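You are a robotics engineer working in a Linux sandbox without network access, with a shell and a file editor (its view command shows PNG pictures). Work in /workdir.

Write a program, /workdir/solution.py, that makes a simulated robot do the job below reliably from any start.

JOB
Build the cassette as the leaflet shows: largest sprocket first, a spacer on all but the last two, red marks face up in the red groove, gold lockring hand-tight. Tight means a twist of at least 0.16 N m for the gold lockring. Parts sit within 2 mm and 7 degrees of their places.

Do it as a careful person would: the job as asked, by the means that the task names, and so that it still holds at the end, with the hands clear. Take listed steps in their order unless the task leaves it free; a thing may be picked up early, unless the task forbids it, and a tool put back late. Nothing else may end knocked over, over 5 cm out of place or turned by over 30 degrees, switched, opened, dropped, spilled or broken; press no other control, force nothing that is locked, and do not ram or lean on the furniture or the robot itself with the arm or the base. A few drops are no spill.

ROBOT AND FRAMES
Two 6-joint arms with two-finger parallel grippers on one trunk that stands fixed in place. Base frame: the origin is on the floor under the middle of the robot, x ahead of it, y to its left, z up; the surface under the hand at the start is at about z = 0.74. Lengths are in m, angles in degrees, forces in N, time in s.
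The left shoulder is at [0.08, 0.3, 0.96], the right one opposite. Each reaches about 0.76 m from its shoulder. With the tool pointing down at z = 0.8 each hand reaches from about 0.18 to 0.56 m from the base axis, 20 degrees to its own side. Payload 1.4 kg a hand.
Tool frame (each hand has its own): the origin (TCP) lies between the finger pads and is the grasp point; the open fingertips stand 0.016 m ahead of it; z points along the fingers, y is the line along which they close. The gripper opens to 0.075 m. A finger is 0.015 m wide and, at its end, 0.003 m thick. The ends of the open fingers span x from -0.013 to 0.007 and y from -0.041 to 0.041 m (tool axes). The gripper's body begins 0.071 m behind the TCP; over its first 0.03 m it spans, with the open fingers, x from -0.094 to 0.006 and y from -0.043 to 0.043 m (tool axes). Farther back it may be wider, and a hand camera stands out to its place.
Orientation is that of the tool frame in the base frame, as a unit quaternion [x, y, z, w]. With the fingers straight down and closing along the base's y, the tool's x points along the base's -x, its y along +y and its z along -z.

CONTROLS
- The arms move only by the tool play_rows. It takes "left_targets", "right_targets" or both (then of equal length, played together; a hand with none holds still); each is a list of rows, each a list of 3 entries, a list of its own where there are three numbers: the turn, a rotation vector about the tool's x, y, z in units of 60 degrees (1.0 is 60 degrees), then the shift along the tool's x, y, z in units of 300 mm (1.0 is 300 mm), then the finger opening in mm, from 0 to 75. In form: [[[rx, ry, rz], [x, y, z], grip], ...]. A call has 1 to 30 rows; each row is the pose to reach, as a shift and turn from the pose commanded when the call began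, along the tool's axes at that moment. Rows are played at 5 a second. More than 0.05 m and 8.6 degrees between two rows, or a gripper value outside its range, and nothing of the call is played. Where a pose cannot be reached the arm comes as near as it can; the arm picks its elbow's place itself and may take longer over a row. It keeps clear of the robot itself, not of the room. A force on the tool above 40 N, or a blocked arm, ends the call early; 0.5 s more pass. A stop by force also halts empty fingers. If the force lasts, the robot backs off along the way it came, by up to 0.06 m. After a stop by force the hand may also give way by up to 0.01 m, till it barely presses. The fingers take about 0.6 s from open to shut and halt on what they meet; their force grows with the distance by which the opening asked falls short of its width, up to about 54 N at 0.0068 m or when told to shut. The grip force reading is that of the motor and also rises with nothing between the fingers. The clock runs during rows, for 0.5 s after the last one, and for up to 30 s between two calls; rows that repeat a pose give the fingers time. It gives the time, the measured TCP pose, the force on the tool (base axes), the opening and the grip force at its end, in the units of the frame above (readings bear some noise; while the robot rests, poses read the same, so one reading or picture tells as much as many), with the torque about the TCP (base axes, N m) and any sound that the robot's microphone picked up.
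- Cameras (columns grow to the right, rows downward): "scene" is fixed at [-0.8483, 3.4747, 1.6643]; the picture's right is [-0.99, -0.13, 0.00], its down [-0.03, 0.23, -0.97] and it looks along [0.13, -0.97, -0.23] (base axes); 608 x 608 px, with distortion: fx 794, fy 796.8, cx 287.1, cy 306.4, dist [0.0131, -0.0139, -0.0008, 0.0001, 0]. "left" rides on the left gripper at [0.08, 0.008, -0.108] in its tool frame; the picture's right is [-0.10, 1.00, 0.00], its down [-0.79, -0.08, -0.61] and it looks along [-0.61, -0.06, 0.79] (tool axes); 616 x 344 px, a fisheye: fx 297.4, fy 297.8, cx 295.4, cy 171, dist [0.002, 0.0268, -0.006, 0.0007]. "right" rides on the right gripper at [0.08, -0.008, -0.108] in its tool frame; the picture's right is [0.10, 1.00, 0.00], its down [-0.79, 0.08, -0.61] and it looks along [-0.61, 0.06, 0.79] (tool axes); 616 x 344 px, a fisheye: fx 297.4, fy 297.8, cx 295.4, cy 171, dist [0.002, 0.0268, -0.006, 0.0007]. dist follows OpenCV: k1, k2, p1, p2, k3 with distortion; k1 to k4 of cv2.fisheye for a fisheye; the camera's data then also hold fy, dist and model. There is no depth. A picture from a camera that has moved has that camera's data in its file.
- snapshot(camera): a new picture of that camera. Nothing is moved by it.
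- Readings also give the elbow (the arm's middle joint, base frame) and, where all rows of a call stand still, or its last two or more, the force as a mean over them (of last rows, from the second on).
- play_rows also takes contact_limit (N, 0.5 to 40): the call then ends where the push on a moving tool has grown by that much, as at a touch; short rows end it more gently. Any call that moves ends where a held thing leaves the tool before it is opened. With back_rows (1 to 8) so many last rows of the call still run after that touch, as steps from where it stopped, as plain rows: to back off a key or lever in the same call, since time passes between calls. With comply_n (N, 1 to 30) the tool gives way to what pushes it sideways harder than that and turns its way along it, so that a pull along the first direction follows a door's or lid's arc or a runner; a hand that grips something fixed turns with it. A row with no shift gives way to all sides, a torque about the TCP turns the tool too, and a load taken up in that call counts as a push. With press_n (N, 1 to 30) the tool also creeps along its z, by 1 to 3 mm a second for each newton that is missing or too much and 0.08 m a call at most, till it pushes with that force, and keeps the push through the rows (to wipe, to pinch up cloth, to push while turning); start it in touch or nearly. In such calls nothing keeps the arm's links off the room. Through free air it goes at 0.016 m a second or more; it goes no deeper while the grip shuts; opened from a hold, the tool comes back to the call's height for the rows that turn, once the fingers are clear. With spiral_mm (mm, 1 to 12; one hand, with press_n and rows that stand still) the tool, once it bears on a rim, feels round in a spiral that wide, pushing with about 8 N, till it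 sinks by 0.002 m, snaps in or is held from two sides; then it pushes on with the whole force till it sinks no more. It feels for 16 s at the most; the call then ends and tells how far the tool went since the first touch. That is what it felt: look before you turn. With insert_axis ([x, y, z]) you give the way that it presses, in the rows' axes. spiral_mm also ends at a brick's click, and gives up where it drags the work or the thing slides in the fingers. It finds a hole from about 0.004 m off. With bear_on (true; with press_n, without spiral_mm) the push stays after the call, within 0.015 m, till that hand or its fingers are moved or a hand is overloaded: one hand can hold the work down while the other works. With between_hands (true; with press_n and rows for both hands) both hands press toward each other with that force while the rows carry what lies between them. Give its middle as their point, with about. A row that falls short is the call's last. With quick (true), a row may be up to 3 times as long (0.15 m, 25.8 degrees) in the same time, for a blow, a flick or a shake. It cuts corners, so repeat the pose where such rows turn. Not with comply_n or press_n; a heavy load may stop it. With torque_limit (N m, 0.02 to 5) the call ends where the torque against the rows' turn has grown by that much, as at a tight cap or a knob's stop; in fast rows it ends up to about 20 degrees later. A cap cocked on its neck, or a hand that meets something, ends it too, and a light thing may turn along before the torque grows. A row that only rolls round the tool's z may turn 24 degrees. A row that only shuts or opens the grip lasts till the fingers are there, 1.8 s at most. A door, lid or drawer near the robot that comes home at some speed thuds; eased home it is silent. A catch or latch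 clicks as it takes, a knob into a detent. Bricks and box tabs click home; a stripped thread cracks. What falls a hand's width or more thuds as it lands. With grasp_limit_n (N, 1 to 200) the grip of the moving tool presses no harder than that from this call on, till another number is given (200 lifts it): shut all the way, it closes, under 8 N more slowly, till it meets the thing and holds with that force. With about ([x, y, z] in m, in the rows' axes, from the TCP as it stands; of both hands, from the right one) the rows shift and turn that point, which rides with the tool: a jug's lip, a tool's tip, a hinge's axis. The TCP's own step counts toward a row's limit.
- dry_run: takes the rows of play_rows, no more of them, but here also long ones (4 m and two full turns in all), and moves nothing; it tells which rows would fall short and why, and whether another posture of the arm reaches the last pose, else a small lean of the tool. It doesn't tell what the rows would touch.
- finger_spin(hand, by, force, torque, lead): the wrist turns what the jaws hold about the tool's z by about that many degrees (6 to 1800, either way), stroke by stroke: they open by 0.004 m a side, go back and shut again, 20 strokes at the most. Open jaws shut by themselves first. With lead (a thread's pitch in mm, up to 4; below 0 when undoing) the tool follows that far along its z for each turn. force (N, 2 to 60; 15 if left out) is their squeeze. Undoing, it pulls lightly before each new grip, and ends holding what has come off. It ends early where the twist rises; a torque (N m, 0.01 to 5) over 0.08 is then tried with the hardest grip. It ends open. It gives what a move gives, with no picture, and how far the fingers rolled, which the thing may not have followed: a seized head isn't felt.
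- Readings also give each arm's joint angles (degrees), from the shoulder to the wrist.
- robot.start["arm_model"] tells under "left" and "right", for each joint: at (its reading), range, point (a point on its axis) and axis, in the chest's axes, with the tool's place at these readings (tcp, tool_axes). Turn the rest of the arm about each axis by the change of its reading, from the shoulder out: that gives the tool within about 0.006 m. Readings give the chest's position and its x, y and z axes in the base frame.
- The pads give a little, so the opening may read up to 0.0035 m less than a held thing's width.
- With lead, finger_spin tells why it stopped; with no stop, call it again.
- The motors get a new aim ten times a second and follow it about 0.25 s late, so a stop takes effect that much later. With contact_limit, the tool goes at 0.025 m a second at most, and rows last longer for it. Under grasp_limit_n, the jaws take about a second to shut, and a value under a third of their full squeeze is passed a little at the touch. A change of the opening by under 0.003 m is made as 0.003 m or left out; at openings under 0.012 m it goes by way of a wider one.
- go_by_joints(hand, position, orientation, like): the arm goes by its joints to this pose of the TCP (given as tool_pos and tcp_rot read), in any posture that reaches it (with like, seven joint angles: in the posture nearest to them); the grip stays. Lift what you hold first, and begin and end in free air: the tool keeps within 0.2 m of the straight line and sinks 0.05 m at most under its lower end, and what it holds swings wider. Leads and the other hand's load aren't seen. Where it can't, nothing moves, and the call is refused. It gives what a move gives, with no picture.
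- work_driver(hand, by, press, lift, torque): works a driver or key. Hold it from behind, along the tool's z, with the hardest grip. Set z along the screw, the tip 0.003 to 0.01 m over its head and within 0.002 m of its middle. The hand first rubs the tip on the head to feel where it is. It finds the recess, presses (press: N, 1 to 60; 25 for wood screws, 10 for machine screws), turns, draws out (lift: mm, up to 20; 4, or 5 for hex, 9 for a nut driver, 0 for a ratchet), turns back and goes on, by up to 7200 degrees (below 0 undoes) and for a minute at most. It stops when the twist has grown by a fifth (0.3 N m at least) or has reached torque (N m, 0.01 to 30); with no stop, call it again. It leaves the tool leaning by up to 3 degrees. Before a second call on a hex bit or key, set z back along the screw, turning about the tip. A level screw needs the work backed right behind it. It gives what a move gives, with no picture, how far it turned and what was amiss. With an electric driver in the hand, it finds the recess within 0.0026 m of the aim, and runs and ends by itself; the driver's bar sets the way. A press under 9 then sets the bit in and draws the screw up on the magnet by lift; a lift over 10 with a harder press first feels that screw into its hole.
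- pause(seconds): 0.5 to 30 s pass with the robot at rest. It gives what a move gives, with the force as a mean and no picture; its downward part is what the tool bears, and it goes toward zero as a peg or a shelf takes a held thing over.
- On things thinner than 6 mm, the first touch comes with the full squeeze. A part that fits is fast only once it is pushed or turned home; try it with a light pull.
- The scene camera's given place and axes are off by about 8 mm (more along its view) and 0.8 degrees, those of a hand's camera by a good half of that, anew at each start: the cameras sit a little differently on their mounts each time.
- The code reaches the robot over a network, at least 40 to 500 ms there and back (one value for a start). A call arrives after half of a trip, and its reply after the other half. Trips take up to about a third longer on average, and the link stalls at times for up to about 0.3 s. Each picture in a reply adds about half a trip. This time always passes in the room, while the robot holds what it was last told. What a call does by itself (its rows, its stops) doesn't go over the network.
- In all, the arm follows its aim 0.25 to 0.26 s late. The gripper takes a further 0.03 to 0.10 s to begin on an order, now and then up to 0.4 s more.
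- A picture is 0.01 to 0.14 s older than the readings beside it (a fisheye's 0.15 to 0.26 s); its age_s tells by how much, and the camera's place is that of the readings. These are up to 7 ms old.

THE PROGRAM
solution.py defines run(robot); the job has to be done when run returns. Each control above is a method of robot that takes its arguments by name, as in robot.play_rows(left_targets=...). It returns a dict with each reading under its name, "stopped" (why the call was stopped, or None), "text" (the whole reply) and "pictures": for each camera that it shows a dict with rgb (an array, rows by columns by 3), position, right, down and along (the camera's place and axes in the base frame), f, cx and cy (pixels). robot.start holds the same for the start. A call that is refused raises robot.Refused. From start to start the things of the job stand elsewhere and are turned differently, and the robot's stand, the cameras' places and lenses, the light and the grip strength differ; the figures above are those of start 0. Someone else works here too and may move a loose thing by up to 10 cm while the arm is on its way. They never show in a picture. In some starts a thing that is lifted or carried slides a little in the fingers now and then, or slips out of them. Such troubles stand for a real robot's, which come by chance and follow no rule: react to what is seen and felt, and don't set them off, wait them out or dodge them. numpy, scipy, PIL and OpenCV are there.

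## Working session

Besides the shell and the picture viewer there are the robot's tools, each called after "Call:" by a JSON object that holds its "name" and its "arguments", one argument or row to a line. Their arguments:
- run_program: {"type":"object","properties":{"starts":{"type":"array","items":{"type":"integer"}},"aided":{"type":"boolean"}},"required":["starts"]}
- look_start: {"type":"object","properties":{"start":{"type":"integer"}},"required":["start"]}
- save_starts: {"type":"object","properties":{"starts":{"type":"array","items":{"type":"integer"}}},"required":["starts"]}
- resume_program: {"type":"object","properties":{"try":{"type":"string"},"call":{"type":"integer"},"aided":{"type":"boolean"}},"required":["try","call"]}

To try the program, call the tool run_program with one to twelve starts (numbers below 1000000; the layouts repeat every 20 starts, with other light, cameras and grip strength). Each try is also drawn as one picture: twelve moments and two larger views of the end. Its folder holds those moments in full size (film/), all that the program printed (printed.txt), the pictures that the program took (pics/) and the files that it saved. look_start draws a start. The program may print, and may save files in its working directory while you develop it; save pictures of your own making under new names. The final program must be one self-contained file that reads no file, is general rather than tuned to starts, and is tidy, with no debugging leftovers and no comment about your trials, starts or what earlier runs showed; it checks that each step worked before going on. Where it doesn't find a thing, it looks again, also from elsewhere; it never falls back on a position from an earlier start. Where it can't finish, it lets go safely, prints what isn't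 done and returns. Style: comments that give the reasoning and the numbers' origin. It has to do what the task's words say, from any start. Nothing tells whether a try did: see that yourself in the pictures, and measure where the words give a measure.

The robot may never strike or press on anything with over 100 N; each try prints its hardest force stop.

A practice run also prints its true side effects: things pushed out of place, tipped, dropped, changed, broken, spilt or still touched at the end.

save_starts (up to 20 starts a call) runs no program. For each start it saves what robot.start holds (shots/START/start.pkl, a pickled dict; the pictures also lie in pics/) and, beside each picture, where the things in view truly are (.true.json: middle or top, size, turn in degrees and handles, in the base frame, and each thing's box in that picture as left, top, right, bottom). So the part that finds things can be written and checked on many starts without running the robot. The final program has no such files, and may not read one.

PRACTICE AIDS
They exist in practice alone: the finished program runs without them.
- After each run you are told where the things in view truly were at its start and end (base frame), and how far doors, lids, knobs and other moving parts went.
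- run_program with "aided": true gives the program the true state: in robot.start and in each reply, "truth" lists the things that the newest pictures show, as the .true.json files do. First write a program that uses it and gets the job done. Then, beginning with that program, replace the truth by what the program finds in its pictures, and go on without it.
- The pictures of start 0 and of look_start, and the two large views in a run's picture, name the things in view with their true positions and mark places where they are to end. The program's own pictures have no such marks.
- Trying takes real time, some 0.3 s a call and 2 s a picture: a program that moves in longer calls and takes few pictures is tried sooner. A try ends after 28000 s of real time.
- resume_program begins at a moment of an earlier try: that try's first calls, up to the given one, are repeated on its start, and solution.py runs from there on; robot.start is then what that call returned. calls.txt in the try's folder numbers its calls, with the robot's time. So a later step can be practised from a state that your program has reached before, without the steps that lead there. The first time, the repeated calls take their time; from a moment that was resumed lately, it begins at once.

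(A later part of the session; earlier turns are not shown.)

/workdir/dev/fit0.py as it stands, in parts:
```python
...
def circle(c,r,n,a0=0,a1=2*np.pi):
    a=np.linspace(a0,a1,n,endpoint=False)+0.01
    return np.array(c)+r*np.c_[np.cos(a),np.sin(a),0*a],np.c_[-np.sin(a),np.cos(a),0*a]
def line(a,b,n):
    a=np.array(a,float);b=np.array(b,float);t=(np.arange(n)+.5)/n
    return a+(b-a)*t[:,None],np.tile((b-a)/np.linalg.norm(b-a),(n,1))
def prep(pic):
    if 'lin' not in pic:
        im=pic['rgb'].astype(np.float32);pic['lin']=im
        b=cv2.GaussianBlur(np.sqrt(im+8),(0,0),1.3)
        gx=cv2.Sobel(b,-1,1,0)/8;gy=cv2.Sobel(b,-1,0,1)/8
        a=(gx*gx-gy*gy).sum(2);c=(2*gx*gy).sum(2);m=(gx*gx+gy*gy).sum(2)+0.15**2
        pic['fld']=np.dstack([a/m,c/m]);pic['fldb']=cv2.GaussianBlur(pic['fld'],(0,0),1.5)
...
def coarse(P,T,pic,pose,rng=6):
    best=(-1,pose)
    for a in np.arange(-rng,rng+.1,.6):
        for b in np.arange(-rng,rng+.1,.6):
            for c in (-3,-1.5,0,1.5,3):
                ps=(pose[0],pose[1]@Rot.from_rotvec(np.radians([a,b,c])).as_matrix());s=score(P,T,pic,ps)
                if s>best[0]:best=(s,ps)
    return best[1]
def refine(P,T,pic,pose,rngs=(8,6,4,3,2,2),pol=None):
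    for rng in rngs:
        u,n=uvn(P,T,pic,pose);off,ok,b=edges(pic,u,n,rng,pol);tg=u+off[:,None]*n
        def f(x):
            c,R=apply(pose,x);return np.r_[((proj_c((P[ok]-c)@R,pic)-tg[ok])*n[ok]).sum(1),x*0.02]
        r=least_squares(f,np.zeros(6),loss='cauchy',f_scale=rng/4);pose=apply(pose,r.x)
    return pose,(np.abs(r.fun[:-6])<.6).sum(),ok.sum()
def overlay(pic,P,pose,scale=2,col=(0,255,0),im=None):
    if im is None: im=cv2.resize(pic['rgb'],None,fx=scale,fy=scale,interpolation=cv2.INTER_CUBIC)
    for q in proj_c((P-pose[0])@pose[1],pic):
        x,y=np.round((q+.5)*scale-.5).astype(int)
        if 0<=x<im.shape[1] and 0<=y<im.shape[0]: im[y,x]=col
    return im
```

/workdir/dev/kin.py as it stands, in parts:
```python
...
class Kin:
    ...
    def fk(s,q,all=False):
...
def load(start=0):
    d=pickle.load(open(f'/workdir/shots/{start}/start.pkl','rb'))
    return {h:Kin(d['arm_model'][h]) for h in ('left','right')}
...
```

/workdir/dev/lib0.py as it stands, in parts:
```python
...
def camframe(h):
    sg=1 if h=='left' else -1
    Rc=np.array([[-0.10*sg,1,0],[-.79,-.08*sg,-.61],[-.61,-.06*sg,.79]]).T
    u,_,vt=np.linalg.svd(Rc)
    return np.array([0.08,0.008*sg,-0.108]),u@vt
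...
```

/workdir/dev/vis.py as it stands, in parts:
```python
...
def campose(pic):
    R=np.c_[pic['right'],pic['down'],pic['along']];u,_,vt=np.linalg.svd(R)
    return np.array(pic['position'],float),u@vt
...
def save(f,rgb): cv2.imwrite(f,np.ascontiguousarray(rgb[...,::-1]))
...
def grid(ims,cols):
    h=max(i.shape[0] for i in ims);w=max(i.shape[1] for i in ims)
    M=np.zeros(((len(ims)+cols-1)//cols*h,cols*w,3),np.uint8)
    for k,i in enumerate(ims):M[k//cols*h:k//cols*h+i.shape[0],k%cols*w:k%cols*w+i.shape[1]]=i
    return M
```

```bash
cd /workdir/dev; cat > cal1.py <<'E'
from fit0 import *
import sys
from kin import Kin
from lib0 import camframe
g=dict(pegr=15.0,pegz=765.5,plx=53.0,ply=63.1,plz=767.8,capr=7.7,capz=919,holer=25.67,holez=878.4,hr=1.24,gw=3.9,gr=16.1)
def model(hub,c,near=True):
    L=[];c=(c-[hub[0],hub[1],0])*1000;az=np.arctan2(c[1],c[0])
    for x in (-155,-80,-5):
        for y in (-122,122): L.append(circle([x,y,g['pegz']],g['pegr'],30)+(-1,))
    X,Y,Z=g['plx'],g['ply'],g['plz']
    C=[[-X,-Y,Z],[X,-Y,Z],[X,Y,Z],[-X,Y,Z]]
    for i in range(4):L.append(line(C[i],C[(i+1)%4],15)+(0,))
    if near:
        if c[2]>940:L.append(circle([0,0,g['capz']],g['capr'],30,az+1.3,az+2*np.pi-1.3)+(-1,))
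        for k in range(-3,4):
            a=(k+np.round(az/(np.pi/8)))*np.pi/8;L.append(circle([g['holer']*np.cos(a),g['holer']*np.sin(a),g['holez']],g['hr'],6)+(-1,))
        if np.cos(az)<-.4:
            for sg in (-1,1): L.append(line([-g['gr'],sg*g['gw'],887],[-g['gr'],sg*g['gw'],916],15)+(0,))
    P=np.vstack([l[0] for l in L])/1000+[hub[0],hub[1],0];T=np.vstack([l[1] for l in L])
    return P,T,np.concatenate([[l[2]]*len(l[0]) for l in L])
def feats(K,q):
    p,R,pts,axs=K.fk(q,True)
    M=[(1.0,(pts[1]+pts[2])/2,1),(0.9,(pts[2]+pts[3])/2,2),(0.4,pts[4],3),(0.35,pts[5],4),(0.5,p+R@[-.04,0,-.09],5)]
    tau=np.array([sum(np.cross(c-pts[j],[0,0,-9.81*m])@axs[j] for m,c,k in M if k>=j) for j in range(6)])
    return np.array(pts),np.array(axs),tau
def pred(e,x,mode=2):
    c,R=campose(e['pic']);c=c+R@x[6:9]/1000;R=R@Rot.from_rotvec(np.radians(x[9:12])).as_matrix()
    d=x[:6].copy()
    if mode>0:d=d+x[12:18]*e['tau']
    if mode>1:d=d+x[18:24]*np.tanh(e['tau']/0.05)+x[24:30]*e['dir']
    for j in range(5,-1,-1):
        Q=Rot.from_rotvec(e['axs'][j]*np.radians(d[j])).as_matrix();c=e['pts'][j]+Q@(c-e['pts'][j]);R=Q@R
    return c,R
def perr(a,b):return np.r_[(a[0]-b[0])*1000,np.degrees(Rot.from_matrix(a[1]@b[1].T).as_rotvec())]
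def fitmodel(E,mode):
    sd=np.r_[[2]*6,[4]*3,[.5]*3,[1]*6,[1]*6,[1]*6]
    f=lambda x:np.r_[np.concatenate([perr(pred(e,x,mode),e['pose'])*[1,1,1,4,4,4] for e in E]),x/sd]
    return least_squares(f,np.zeros(30),loss='cauchy',f_scale=2).x
if __name__=='__main__':
  for run in sys.argv[1:]:
    D=pickle.load(open(f'/workdir/runs/{run}/log.pkl','rb'));hub=D['hub']
    for h in ('left','right'):
        K=Kin(D['start']['arm_model'][h]);E=[e for e in D['log'] if e['h']==h];prev=K.at;dr=np.zeros(6)
        for e in E:
            q=np.array(e['read'][h+'_joint angles']);e['pts'],e['axs'],e['tau']=feats(K,q);dq=(q-prev)[K.idx];dr=np.where(np.abs(dq)>.5,np.sign(dq),dr);e['dir']=dr;prev=q
            prep(e['pic'])
            if e['tag']=='rand':
                p0=campose(e['pic']);P,T,_=model(hub,p0[0],False);e['pose'],e['n'],_=refine(P,T,e['pic'],coarse(P,T,e['pic'],p0,7))
        ER=[e for e in E if e['tag']=='rand']
        for it in range(2):
            x=fitmodel(ER,1)
            for e in (E if it else ER):
                p0=pred(e,x,1);P,T,_=model(hub,p0[0],False);p0=refine(P,T,e['pic'],p0,(6,4,3,2))[0];P,T,_=model(hub,p0[0]);e['pose'],e['n'],_=refine(P,T,e['pic'],p0,(3,2,2,1.5))
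            # focal scale
            best=[]
            for k in (.99,.995,1,1.005,1.01):
                n=0
                for e in ER[:10]:
                    pic=dict(e['pic']);pic['f']*=k;pic['fy']*=k;P,T,_=model(hub,e['pose'][0]);n+=refine(P,T,pic,e['pose'],(2,1.5))[1]
                best.append(n)
            a=np.polyfit([-.01,-.005,0,.005,.01],best,2);k=1+np.clip(-a[1]/2/a[0],-.01,.01)
            for e in E:e['pic']['f']*=k;e['pic']['fy']*=k
        print(run,h,'f',E[0]['pic']['f'],best)
        for e in E:P,T,_=model(hub,e['pose'][0]);e['pose'],e['n'],_=refine(P,T,e['pic'],e['pose'],(2,1.5,1.5))
        for mode in (0,1,2):
            x=fitmodel(ER,mode);r=np.array([perr(e['pose'],pred(e,x,mode)) for e in ER]);print(' mode',mode,'mad*1.5',(np.median(np.abs(r),0)*1.5).round(2),'\n  ',*[x[i:i+6].round(2) for i in range(0,12+9*mode if mode!=1 else 18,6)])
    for e in D['log']:
        for k in('lin','fld','fldb'):e['pic'].pop(k)
    pickle.dump(D,open(f'/tmp/{run}.pkl','wb'))
E
(timeout 500 python3 cal1.py 008_start13 > /tmp/o1 &  timeout 500 python3 cal1.py 008_start5 > /tmp/o2; wait); cat /tmp/o1 /tmp/o2
```

```text
008_start13 left f 296.33446991613596 [np.int64(1457), np.int64(1516), np.int64(1527), np.int64(1524), np.int64(1489)]
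 mode 0 mad*1.5 [3.46 5.76 4.81 0.69 0.46 0.62] 
   [-1.37  5.8  -7.61  9.37 -0.35  0.46] [ 5.41  0.71  1.77 -0.23  0.15 -0.1 ]
 mode 1 mad*1.5 [3.51 4.98 2.24 0.79 0.61 0.6 ] 
   [ -1.44   7.67 -12.62   9.69  -0.37   0.38] [ 4.54  0.13  1.68 -0.32  0.1  -0.11] [-0.   -0.29  1.2  -1.05  0.27  0.01]
 mode 2 mad*1.5 [2.16 4.9  2.5  0.75 0.57 0.34] 
   [ -1.48   7.08 -12.92  10.23  -0.32   0.22] [ 4.29 -0.81  1.64 -0.54  0.11 -0.09] [-0.   -0.26  1.25 -0.71  0.61 -0.01] [ 0.    0.45 -0.29 -0.44 -0.2  -0.1 ] [-0.25  0.05  0.24 -0.04 -0.16  0.14]
008_start13 right f 297.4022481017992 [np.int64(2265), np.int64(2336), np.int64(2341), np.int64(2326), np.int64(2275)]
 mode 0 mad*1.5 [0.69 0.92 0.52 0.25 0.17 0.2 ] 
   [ 0.99  0.12 -0.04 -0.01  2.33 -2.09] [-1.78  0.78 -2.58 -0.04  0.03 -0.01]
 mode 1 mad*1.5 [0.51 0.97 0.36 0.27 0.17 0.21] 
   [ 0.98 -0.15 -0.23 -0.1   2.28 -2.12] [-1.85  0.47 -2.22 -0.02 -0.01 -0.04] [-0.    0.03  0.04  0.38  0.13 -0.15]
 mode 2 mad*1.5 [0.73 0.82 0.39 0.28 0.13 0.08] 
   [ 0.99 -0.01 -0.17 -0.55  2.31 -2.08] [-1.87  0.39 -2.65 -0.01 -0.06 -0.07] [ 0.    0.02  0.02  0.36  0.1  -0.02] [-0.   -0.   -0.04  0.5  -0.08 -0.34] [-0.1   0.05  0.03  0.01 -0.1   0.01]
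008_start5 left f 296.9488208420201 [np.int64(1834), np.int64(1867), np.int64(1873), np.int64(1861), np.int64(1812)]
 mode 0 mad*1.5 [1.33 1.68 0.75 0.21 0.16 0.21] 
   [ 0.55 -0.24 -0.06 -0.12  2.09  2.51] [-2.17 -2.82  0.31 -0.09  0.37  0.2 ]
 mode 1 mad*1.5 [1.32 1.81 0.58 0.12 0.17 0.21] 
   [ 0.55 -0.55  0.03 -0.18  2.05  2.52] [-2.09 -3.34  0.82 -0.08  0.41  0.22] [ 0.    0.04 -0.05  0.65  0.27  0.11]
 mode 2 mad*1.5 [1.14 1.14 0.85 0.16 0.14 0.13] 
   [ 0.6  -0.07  0.07 -0.52  2.09  2.53] [-2.09 -2.38  0.16 -0.11  0.4   0.21] [-0.   -0.01 -0.06  0.62 -0.1   0.02] [-0.   -0.02  0.02  0.18  0.05  0.49] [-0.17 -0.   -0.05  0.05 -0.07  0.07]
008_start5 right f 296.3038958428259 [np.int64(2214), np.int64(2260), np.int64(2265), np.int64(2271), np.int64(2123)]
 mode 0 mad*1.5 [1.34 2.14 1.28 0.26 0.29 0.14] 
   [-1.54  0.96 -0.52  1.   -2.5   1.55] [-0.13 -0.71 13.5  -0.18  0.3   0.34]
 mode 1 mad*1.5 [1.15 2.08 1.52 0.32 0.15 0.16] 
   [-1.55  1.26 -1.78  0.84 -2.5   1.53] [-0.41 -0.71 13.71 -0.21  0.25  0.29] [ 0.   -0.05  0.3   0.41 -0.34  0.01]
 mode 2 mad*1.5 [1.07 1.33 1.05 0.31 0.12 0.2 ] 
   [-1.57  0.77 -1.3   0.88 -2.48  1.54] [-0.29 -0.63 13.49 -0.16  0.23  0.26] [-0.   -0.    0.24  0.49 -0.3   0.01] [-0.    0.19 -0.3  -0.08 -0.12  0.13] [-0.12  0.    0.16  0.08 -0.16 -0.01]
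```

```bash
cd /workdir/dev
cat > /tmp/t.py <<'E'
import sys;sys.path.insert(0,'/workdir/dev')
from cal1 import *
np.set_printoptions(precision=1,suppress=True,linewidth=170)
D=pickle.load(open('/tmp/008_start13.pkl','rb'))
E=[e for e in D['log'] if e['h']=='left' and e['tag']=='rand']
print([int(e['n']) for e in E])
ims=[overlay(e['pic'],model(D['hub'],e['pose'][0])[0],e['pose'],1) for e in E[:4]];save('/workdir/view/a.png',grid(ims,2))
D=pickle.load(open('/tmp/008_start5.pkl','rb'))
S=[e for e in D['log'] if e['tag']=='step'];e0=S[0];tc,Rc=camframe('left')
tcp=lambda ps:ps[0]-ps[1]@Rc.T@tc
for e in S[:26]:
    print((e['cmd'][0]-e0['cmd'][0])*1000,(np.array(e['read']['left_tool_pos'])-e0['cmd'][0])*1000,(tcp(e['pose'])-tcp(e0['pose']))*1000,e['n'],(np.array(e['read']['left_joint angles'])-e['q'])[[0,1,3,4,5,6]])
E
timeout 100 python3 /tmp/t.py
```

```text
[175, 212, 172, 205, 174, 91, 61, 118, 159, 171, 212, 136, 114, 203, 176, 116, 170, 166, 176, 182, 125, 50]
[0. 0. 0.] [1.  0.4 2.6] [0. 0. 0.] 117 [-0.2 -0.3 -0.1  0.  -0.2 -0. ]
[1. 0. 0.] [1.7 0.8 2.6] [-0.3  0.2 -0.3] 116 [-0.1 -0.4  0.1 -0.1 -0.1 -0. ]
[2. 0. 0.] [2.3 0.8 2.1] [-0.2 -0.2 -0.8] 121 [-0.1 -0.3  0.1 -0.2 -0.1 -0. ]
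[3. 0. 0.] [2.7 1.  1.4] [ 0.2 -0.6 -1.3] 113 [ 0.  -0.2  0.2 -0.2  0.  -0. ]
[4. 0. 0.] [2.9 1.1 1.5] [ 0.3  6.2 -1.3] 155 [ 0.1 -0.3  0.3 -0.3  0.1 -0. ]
[3. 0. 0.] [2.5 0.8 1.6] [ 0.3  6.2 -1.3] 156 [ 0.  -0.2  0.2 -0.2  0.1 -0. ]
[2. 0. 0.] [2.6 0.8 1.5] [ 0.5 -0.6 -1.2] 118 [-0.1 -0.2  0.  -0.2 -0.1 -0. ]
[1. 0. 0.] [2.1 0.3 1.5] [ 0.3 -0.5 -1.3] 122 [-0.1 -0.1 -0.1 -0.1 -0.1 -0. ]
[0. 0. 0.] [1.4 0.2 1. ] [-0.  -0.1 -1.8] 118 [-0.2 -0.  -0.2 -0.1 -0.3 -0. ]
[-1.  0.  0.] [0.5 0.5 0.6] [-0.8  0.6 -2.4] 122 [-0.2 -0.1 -0.  -0.1 -0.3 -0. ]
[-2.  0.  0.] [-0.3  0.2  0.2] [-1.2  6.6 -2.6] 168 [-0.2  0.1 -0.2 -0.  -0.3 -0. ]
[-1.  0.  0.] [-0.5  0.2  0.2] [-1.4  5.  -2.9] 124 [-0.1  0.  -0.  -0.1 -0.2 -0. ]
[0. 0. 0.] [0.1 0.6 0.1] [-1.5  6.7 -2.6] 162 [-0.1 -0.   0.1 -0.2 -0.2 -0. ]
[0. 1. 0.] [0.5 1.1 0.3] [-1.5  6.8 -2.7] 160 [-0.1  0.1 -0.1 -0.1 -0.1 -0. ]
[0. 2. 0.] [0.6 1.6 0.1] [-1.5  0.3 -2.9] 125 [-0.   0.2 -0.2 -0.   0.  -0. ]
[0. 3. 0.] [ 0.7  2.7 -0.5] [ 3.3  4.9 -3.8] 124 [-0.   0.2 -0.2  0.1 -0.  -0. ]
[0. 4. 0.] [-0.8  3.8 -2.1] [ 4.6  5.5 -4.4] 142 [ 0.2  0.2 -0.1 -0.1  0.2 -0. ]
[0. 3. 0.] [-0.6  4.  -2.1] [ 4.7  5.5 -4.4] 136 [-0.   0.2  0.3 -0.2  0.1 -0. ]
[0. 2. 0.] [-0.7  3.2 -1.5] [-2.6  6.3 -4.6] 118 [-0.   0.1  0.3 -0.3  0.  -0. ]
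[0. 1. 0.] [ 0.4  2.  -0.2] [ 5.3  4.2 -2.8] 136 [-0.1  0.1  0.2 -0.4 -0.1 -0. ]
[0. 0. 0.] [0.2 0.9 0.8] [-1.6  0.2 -1.9] 121 [-0.2 -0.   0.1 -0.5 -0.2 -0. ]
[ 0. -1.  0.] [ 0.4 -0.5  1.9] [-1.2 -0.6 -1.5] 122 [-0.  -0.1  0.2 -0.5 -0.1 -0. ]
[ 0. -2.  0.] [ 0.5 -0.6  1.5] [-1.1  5.4 -1.5] 140 [-0.1 -0.2  0.4 -0.6 -0.2 -0. ]
[ 0. -1.  0.] [ 0.5 -0.7  1.5] [-1.5 -0.4 -1.6] 118 [-0.  -0.1  0.1 -0.5 -0.1 -0. ]
[0. 0. 0.] [ 0.4 -0.3  1.4] [-1.1 -0.5 -1.7] 120 [-0.1 -0.  -0.1 -0.4 -0.1 -0. ]
[0. 0. 1.] [0.7 0.2 1.1] [-1.2 -0.4 -1.7] 116 [-0.1  0.2 -0.1 -0.5 -0.2 -0. ]
```

View /workdir/view/a.png

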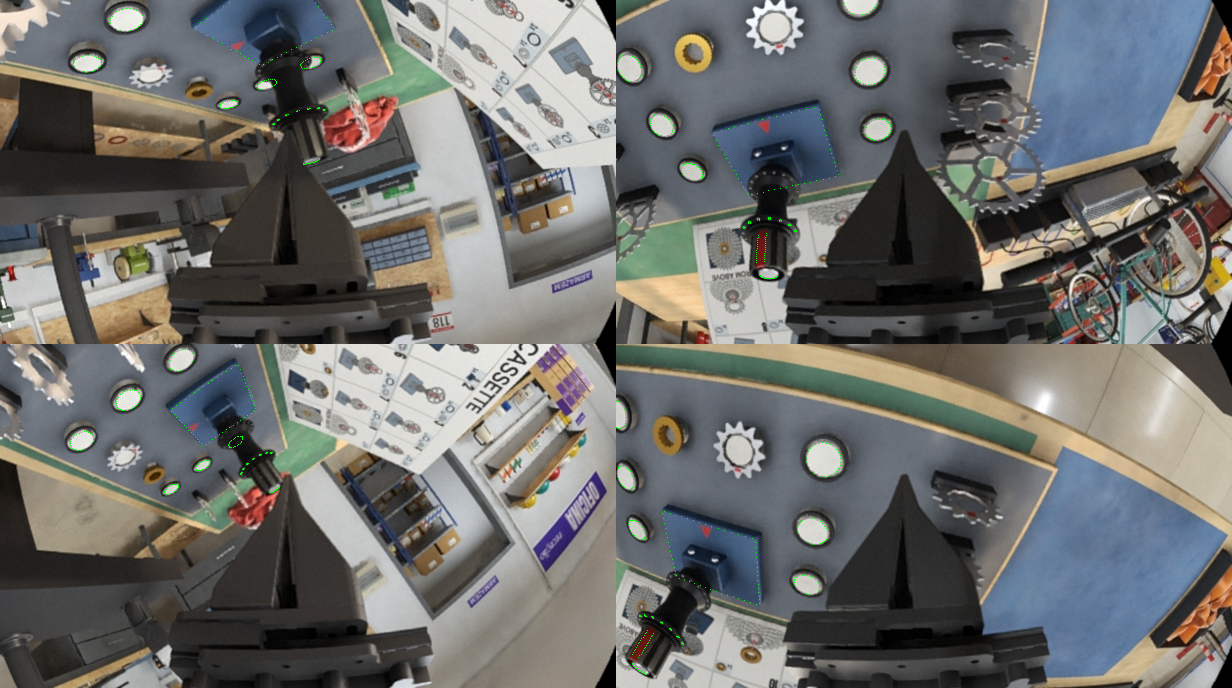

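```bash
cd /workdir/dev; cat > /tmp/t.py <<'E'
import sys;sys.path.insert(0,'/workdir/dev')
from cal1 import *
np.set_printoptions(precision=1,suppress=True,linewidth=170)
D=pickle.load(open('/tmp/008_start13.pkl','rb'))
E=[e for e in D['log'] if e['h']=='left' and e['tag']=='rand']
G=[e for e in E if e['n']>150]
x=fitmodel(G,2);print(x.round(2))
for e in E:print(e['n'],np.array(e['read']['left_joint angles'])[[0,1,3,4,5,6]].round(),perr(e['pose'],campose(e['pic'])),perr(e['pose'],pred(e,x,2)))
print(np.array(D['start']['arm_model']['left']['point']).round(4).tolist())
E
timeout 100 python3 /tmp/t.py
```

```text
[ -1.4   6.8 -10.4   9.6  -0.8   0.3   3.5   0.8   2.7  -0.7   0.2  -0.   -0.   -0.2   0.8  -0.6   4.5  -0.    0.    0.5  -0.3  -0.2  -0.5  -0.1  -0.3  -0.1  -0.    0.
   0.1   0.1]
175 [  15.   50.   46.   74.   44. -103.] [ -0.6  14.6 -13.2   1.3   7.8   1.7] [ 7.1 -0.3  0.3  0.2  0.6 -0.1]
212 [ 38.  28.  76.  69. 106.  38.] [13.6  9.1  9.   4.1  6.2  2. ] [ 4.3  1.2  2.6  0.1  0.4 -0. ]
172 [  3.   5. 106.  29.  50. -88.] [  6.    4.5 -18.2  -0.9   8.2   0.4] [-0.1 -0.  -0.5 -0.3 -0.3 -0.3]
205 [ 25.  15. 114.  50.  86.  45.] [16.6  5.8 12.3  2.9  6.7  2.3] [ 0.2  2.9  0.9  0.3 -0.1 -0.1]
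174 [  9.   1. 115.  50.  59.  43.] [23.8 -0.6  9.9  1.3  8.5  1.2] [ 6.3 -4.6  0.1 -0.2  0.3 -0.4]
91 [ 22.   0. 141. -34.  83. -63.] [20.9  4.4 28.2  6.7  7.  -0.8] [ 1.6  3.  42.2  4.5 -0.3 -1.6]
61 [ 55.  13. 124.  21. 113. -89.] [ 23.6 -22.6  -4.9   5.6   6.3   1.8] [  5.6 -11.7   5.1   0.8   0.4   0.4]
118 [ 30.  33.  84.  68.  73. -88.] [7.2 7.1 9.7 5.1 6.8 3.1] [ 5.4  3.8 14.4  2.7 -0.4  1. ]
159 [ 13.   3. 109.  50.  86.  25.] [11.6 -0.3 11.5  1.2  7.7  1.7] [ 2.2 -5.   0.9  0.2 -0.1  0. ]
171 [  1.  13. 114.  49.  61.  -8.] [12.1  1.7 11.5 -0.3  7.2  1.9] [-0.5 -3.2 -1.  -0.  -0.   0.1]
212 [ 20.   5. 113.  16.  66. -89.] [ 10.4   9.8 -20.2   1.3   7.9   0.7] [-1.5  5.1 -1.  -0.3 -0.3 -0.3]
136 [  8.   4. 132.  11.  61.  14.] [30.9  8.6 -3.1 -1.   9.4 -1.2] [18.5  4.6 -8.9 -1.7  1.6 -2.9]
114 [ 56.   2. 113.  56. 100. -21.] [ 8.4 -8.6 19.3  8.   4.3  3. ] [-3.9 -3.1  5.1  2.2 -0.9  1.1]
203 [ 27.  12.  99.  60. 101.  24.] [10.7  5.6 11.9  2.7  6.4  1.8] [ 1.3  2.  -0.6 -0.1 -0.3  0.3]
176 [ 17.  29.  66.  57.  55. -92.] [  4.3   8.9 -16.3   1.2   8.1   1. ] [4.3 2.5 0.4 0.2 0.5 0.1]
116 [46. 23. 92. 49. 68.  6.] [11.6  8.5 12.8  6.6  6.1  2. ] [-0.5  6.6  7.4  1.7  0.6 -0.5]
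170 [ 5. 33. 84. 76. 55. 12.] [22.8  3.3 17.4  1.2  7.4  1.9] [ 8.1 -2.2  5.   0.2 -0.1 -0. ]
166 [ 47.  11.  95.  72. 144.  26.] [9.2 8.4 0.7 3.7 3.7 1.6] [ -0.8   8.5 -15.2  -0.4  -2.6  -0.1]
176 [  4.  12. 126.  47.  41. -73.] [9.7 2.5 6.5 0.4 7.7 1.4] [ 1.8 -0.  -0.6  0.3  0.1 -0.3]
182 [ 16.   8. 125.  39.  73.  30.] [17.1  3.3 11.2  1.7  7.6  2.1] [-0.9  0.  -0.4 -0.1  0.2 -0.2]
125 [ 36.  12. 109.  49.  46. -21.] [ 6.5 -6.8  8.2  6.1  6.1  3.4] [-4.3 -8.  -1.6  1.9 -0.3  0.9]
50 [ 50.  11. 123.  34.  80. -19.] [19.5 -9.4 14.6  5.9  6.1  0.6] [ 7.6 -5.3  5.8  1.1  0.6 -1.7]
[[0.06, 0.3, -0.0409], [0.08, 0.2999, 0.0], [0.08, 0.2999, 0.0], [0.2, 0.2995, 0.2351], [0.4414, 0.2986, 0.1617], [0.4813, 0.2985, 0.088], [0.4421, 0.2988, 0.0525]]
```

```bash
cd /workdir/dev
cat > /tmp/t.py <<'E'
import sys;sys.path.insert(0,'/workdir/dev')
from cal1 import *
np.set_printoptions(precision=2,suppress=True,linewidth=170)
for run in ('008_start13','008_start5'):
  D=pickle.load(open(f'/tmp/{run}.pkl','rb'))
  for h in ('left','right'):
    K=Kin(D['start']['arm_model'][h]);E=[e for e in D['log'] if e['h']==h and e['tag']=='rand']
    r=[];lag=[];dr=[];prev=K.at;ch=[]
    for e in E:
        q=np.array(e['read'][h+'_joint angles']);p,R=K.fk(q);r.append(perr((p,R),(np.array(e['read'][h+'_tool_pos']),Rot.from_quat(e['read'][h+'_tcp_rot']).as_matrix())))
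        lag.append((e['q']-q)[K.idx]);dr.append((e['q']-prev)[K.idx]);prev=e['q'];ch.append(e['read']['chest position'])
    r=np.array(r);lag=np.array(lag);dr=np.array(dr)
    print(run,h,'fk err mean',r.mean(0),'sd',r.std(0),'chest sd',np.std(ch,0)*1000)
    for s in (1,-1):print('   dir',s,np.array([lag[dr[:,j]*s>3,j].mean() for j in range(6)]),'sd',np.array([lag[dr[:,j]*s>3,j].std() for j in range(6)]))
E
timeout 100 python3 /tmp/t.py
```

```text
008_start13 left fk err mean [ 0.02  0.01 -0.01 -0.01 -0.    0.01] sd [0.19 0.19 0.22 0.05 0.06 0.06] chest sd [0. 0. 0.]
   dir 1 [ 0.1   0.38 -0.06  0.41  0.28  0.2 ] sd [0.16 0.17 0.21 0.5  0.13 0.2 ]
   dir -1 [-0.05 -0.25 -0.3  -0.22 -0.24 -0.19] sd [0.12 0.15 0.13 0.28 0.13 0.12]
008_start13 right fk err mean [ 0.07  0.04 -0.12 -0.01 -0.01  0.  ] sd [0.27 0.24 0.28 0.06 0.06 0.06] chest sd [0. 0. 0.]
   dir 1 [0.15 0.51 0.08 0.14 0.33 0.36] sd [0.25 0.19 0.43 0.45 0.16 0.25]
   dir -1 [-0.08 -0.23 -0.39 -0.45 -0.2  -0.2 ] sd [0.16 0.34 0.44 0.38 0.17 0.22]
008_start5 left fk err mean [ 0.07  0.04  0.03 -0.   -0.02 -0.02] sd [0.23 0.18 0.24 0.05 0.07 0.07] chest sd [0. 0. 0.]
   dir 1 [0.18 0.31 0.2  0.21 0.28 0.3 ] sd [0.07 0.19 0.26 0.23 0.11 0.12]
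   dir -1 [-0.13 -0.25 -0.14 -0.39 -0.24 -0.25] sd [0.09 0.25 0.26 0.28 0.15 0.15]
008_start5 right fk err mean [ 0.04  0.09 -0.02  0.01 -0.02  0.  ] sd [0.2  0.19 0.26 0.04 0.05 0.07] chest sd [0. 0. 0.]
   dir 1 [0.15 0.46 0.18 0.21 0.34 0.27] sd [0.08 0.22 0.2  0.27 0.09 0.2 ]
   dir -1 [-0.06 -0.29 -0.41 -0.29 -0.11 -0.11] sd [0.06 0.16 0.4  0.26 0.13 0.1 ]
```

```bash
cd /workdir; ls -la . dev runs view | head -100
```

```text
.:
total 40
drwxr-xr-x  8 agent agent 4096 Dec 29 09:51 .
drwxr-xr-x 22 root  root  4096 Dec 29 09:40 ..
drwxr-xr-x  3 agent agent 4096 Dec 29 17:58 dev
drwxr-xr-x  2 agent agent 4096 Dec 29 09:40 pics
drwxr-xr-x 11 agent agent 4096 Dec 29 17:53 runs
drwxr-xr-x 22 agent agent 4096 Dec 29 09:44 shots
-rw-r--r--  1 agent agent 2147 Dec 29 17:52 solution.py
drwxr-xr-x  3 agent agent 4096 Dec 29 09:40 start0
drwxr-xr-x  2 agent agent 4096 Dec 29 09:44 view

dev:
total 60
drwxr-xr-x 3 agent agent 4096 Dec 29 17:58 .
drwxr-xr-x 8 agent agent 4096 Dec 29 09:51 ..
drwxr-xr-x 2 agent agent 4096 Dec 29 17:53 __pycache__
-rw-r--r-- 1 agent agent 4114 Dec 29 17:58 cal1.py
-rw-r--r-- 1 agent agent 3200 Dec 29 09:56 fit0.py
-rw-r--r-- 1 agent agent 1570 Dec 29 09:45 kin.py
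-rw-r--r-- 1 agent agent  447 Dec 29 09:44 lay.py
-rw-r--r-- 1 agent agent 5911 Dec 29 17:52 lib0.py
-rw-r--r-- 1 agent agent 1375 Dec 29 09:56 map0.py
-rw-r--r-- 1 agent agent 3097 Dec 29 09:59 map1.py
-rw-r--r-- 1 agent agent 2806 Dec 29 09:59 map2.py
-rw-r--r-- 1 agent agent  792 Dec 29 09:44 montage.py
-rw-r--r-- 1 agent agent 1915 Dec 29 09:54 vis.py

runs:
total 44
drwxr-xr-x 11 agent agent 4096 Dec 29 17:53 .
drwxr-xr-x  8 agent agent 4096 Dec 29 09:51 ..
drwxr-xr-x  3 agent agent 4096 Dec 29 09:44 002_start1
drwxr-xr-x  4 agent agent 4096 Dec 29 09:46 003_start3
drwxr-xr-x  4 agent agent 4096 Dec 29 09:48 004_start3
drwxr-xr-x  4 agent agent 4096 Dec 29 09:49 005_start3
drwxr-xr-x  4 agent agent 4096 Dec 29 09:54 006_start13
drwxr-xr-x  4 agent agent 4096 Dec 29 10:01 007_start13
drwxr-xr-x  4 agent agent 4096 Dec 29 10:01 007_start5
drwxr-xr-x  4 agent agent 4096 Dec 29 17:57 008_start13
drwxr-xr-x  4 agent agent 4096 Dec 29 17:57 008_start5

view:
total 1368
drwxr-xr-x 2 agent agent    4096 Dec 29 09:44 .
drwxr-xr-x 8 agent agent    4096 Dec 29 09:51 ..
-rw-r--r-- 1 agent agent 1388553 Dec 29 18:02 a.png
```

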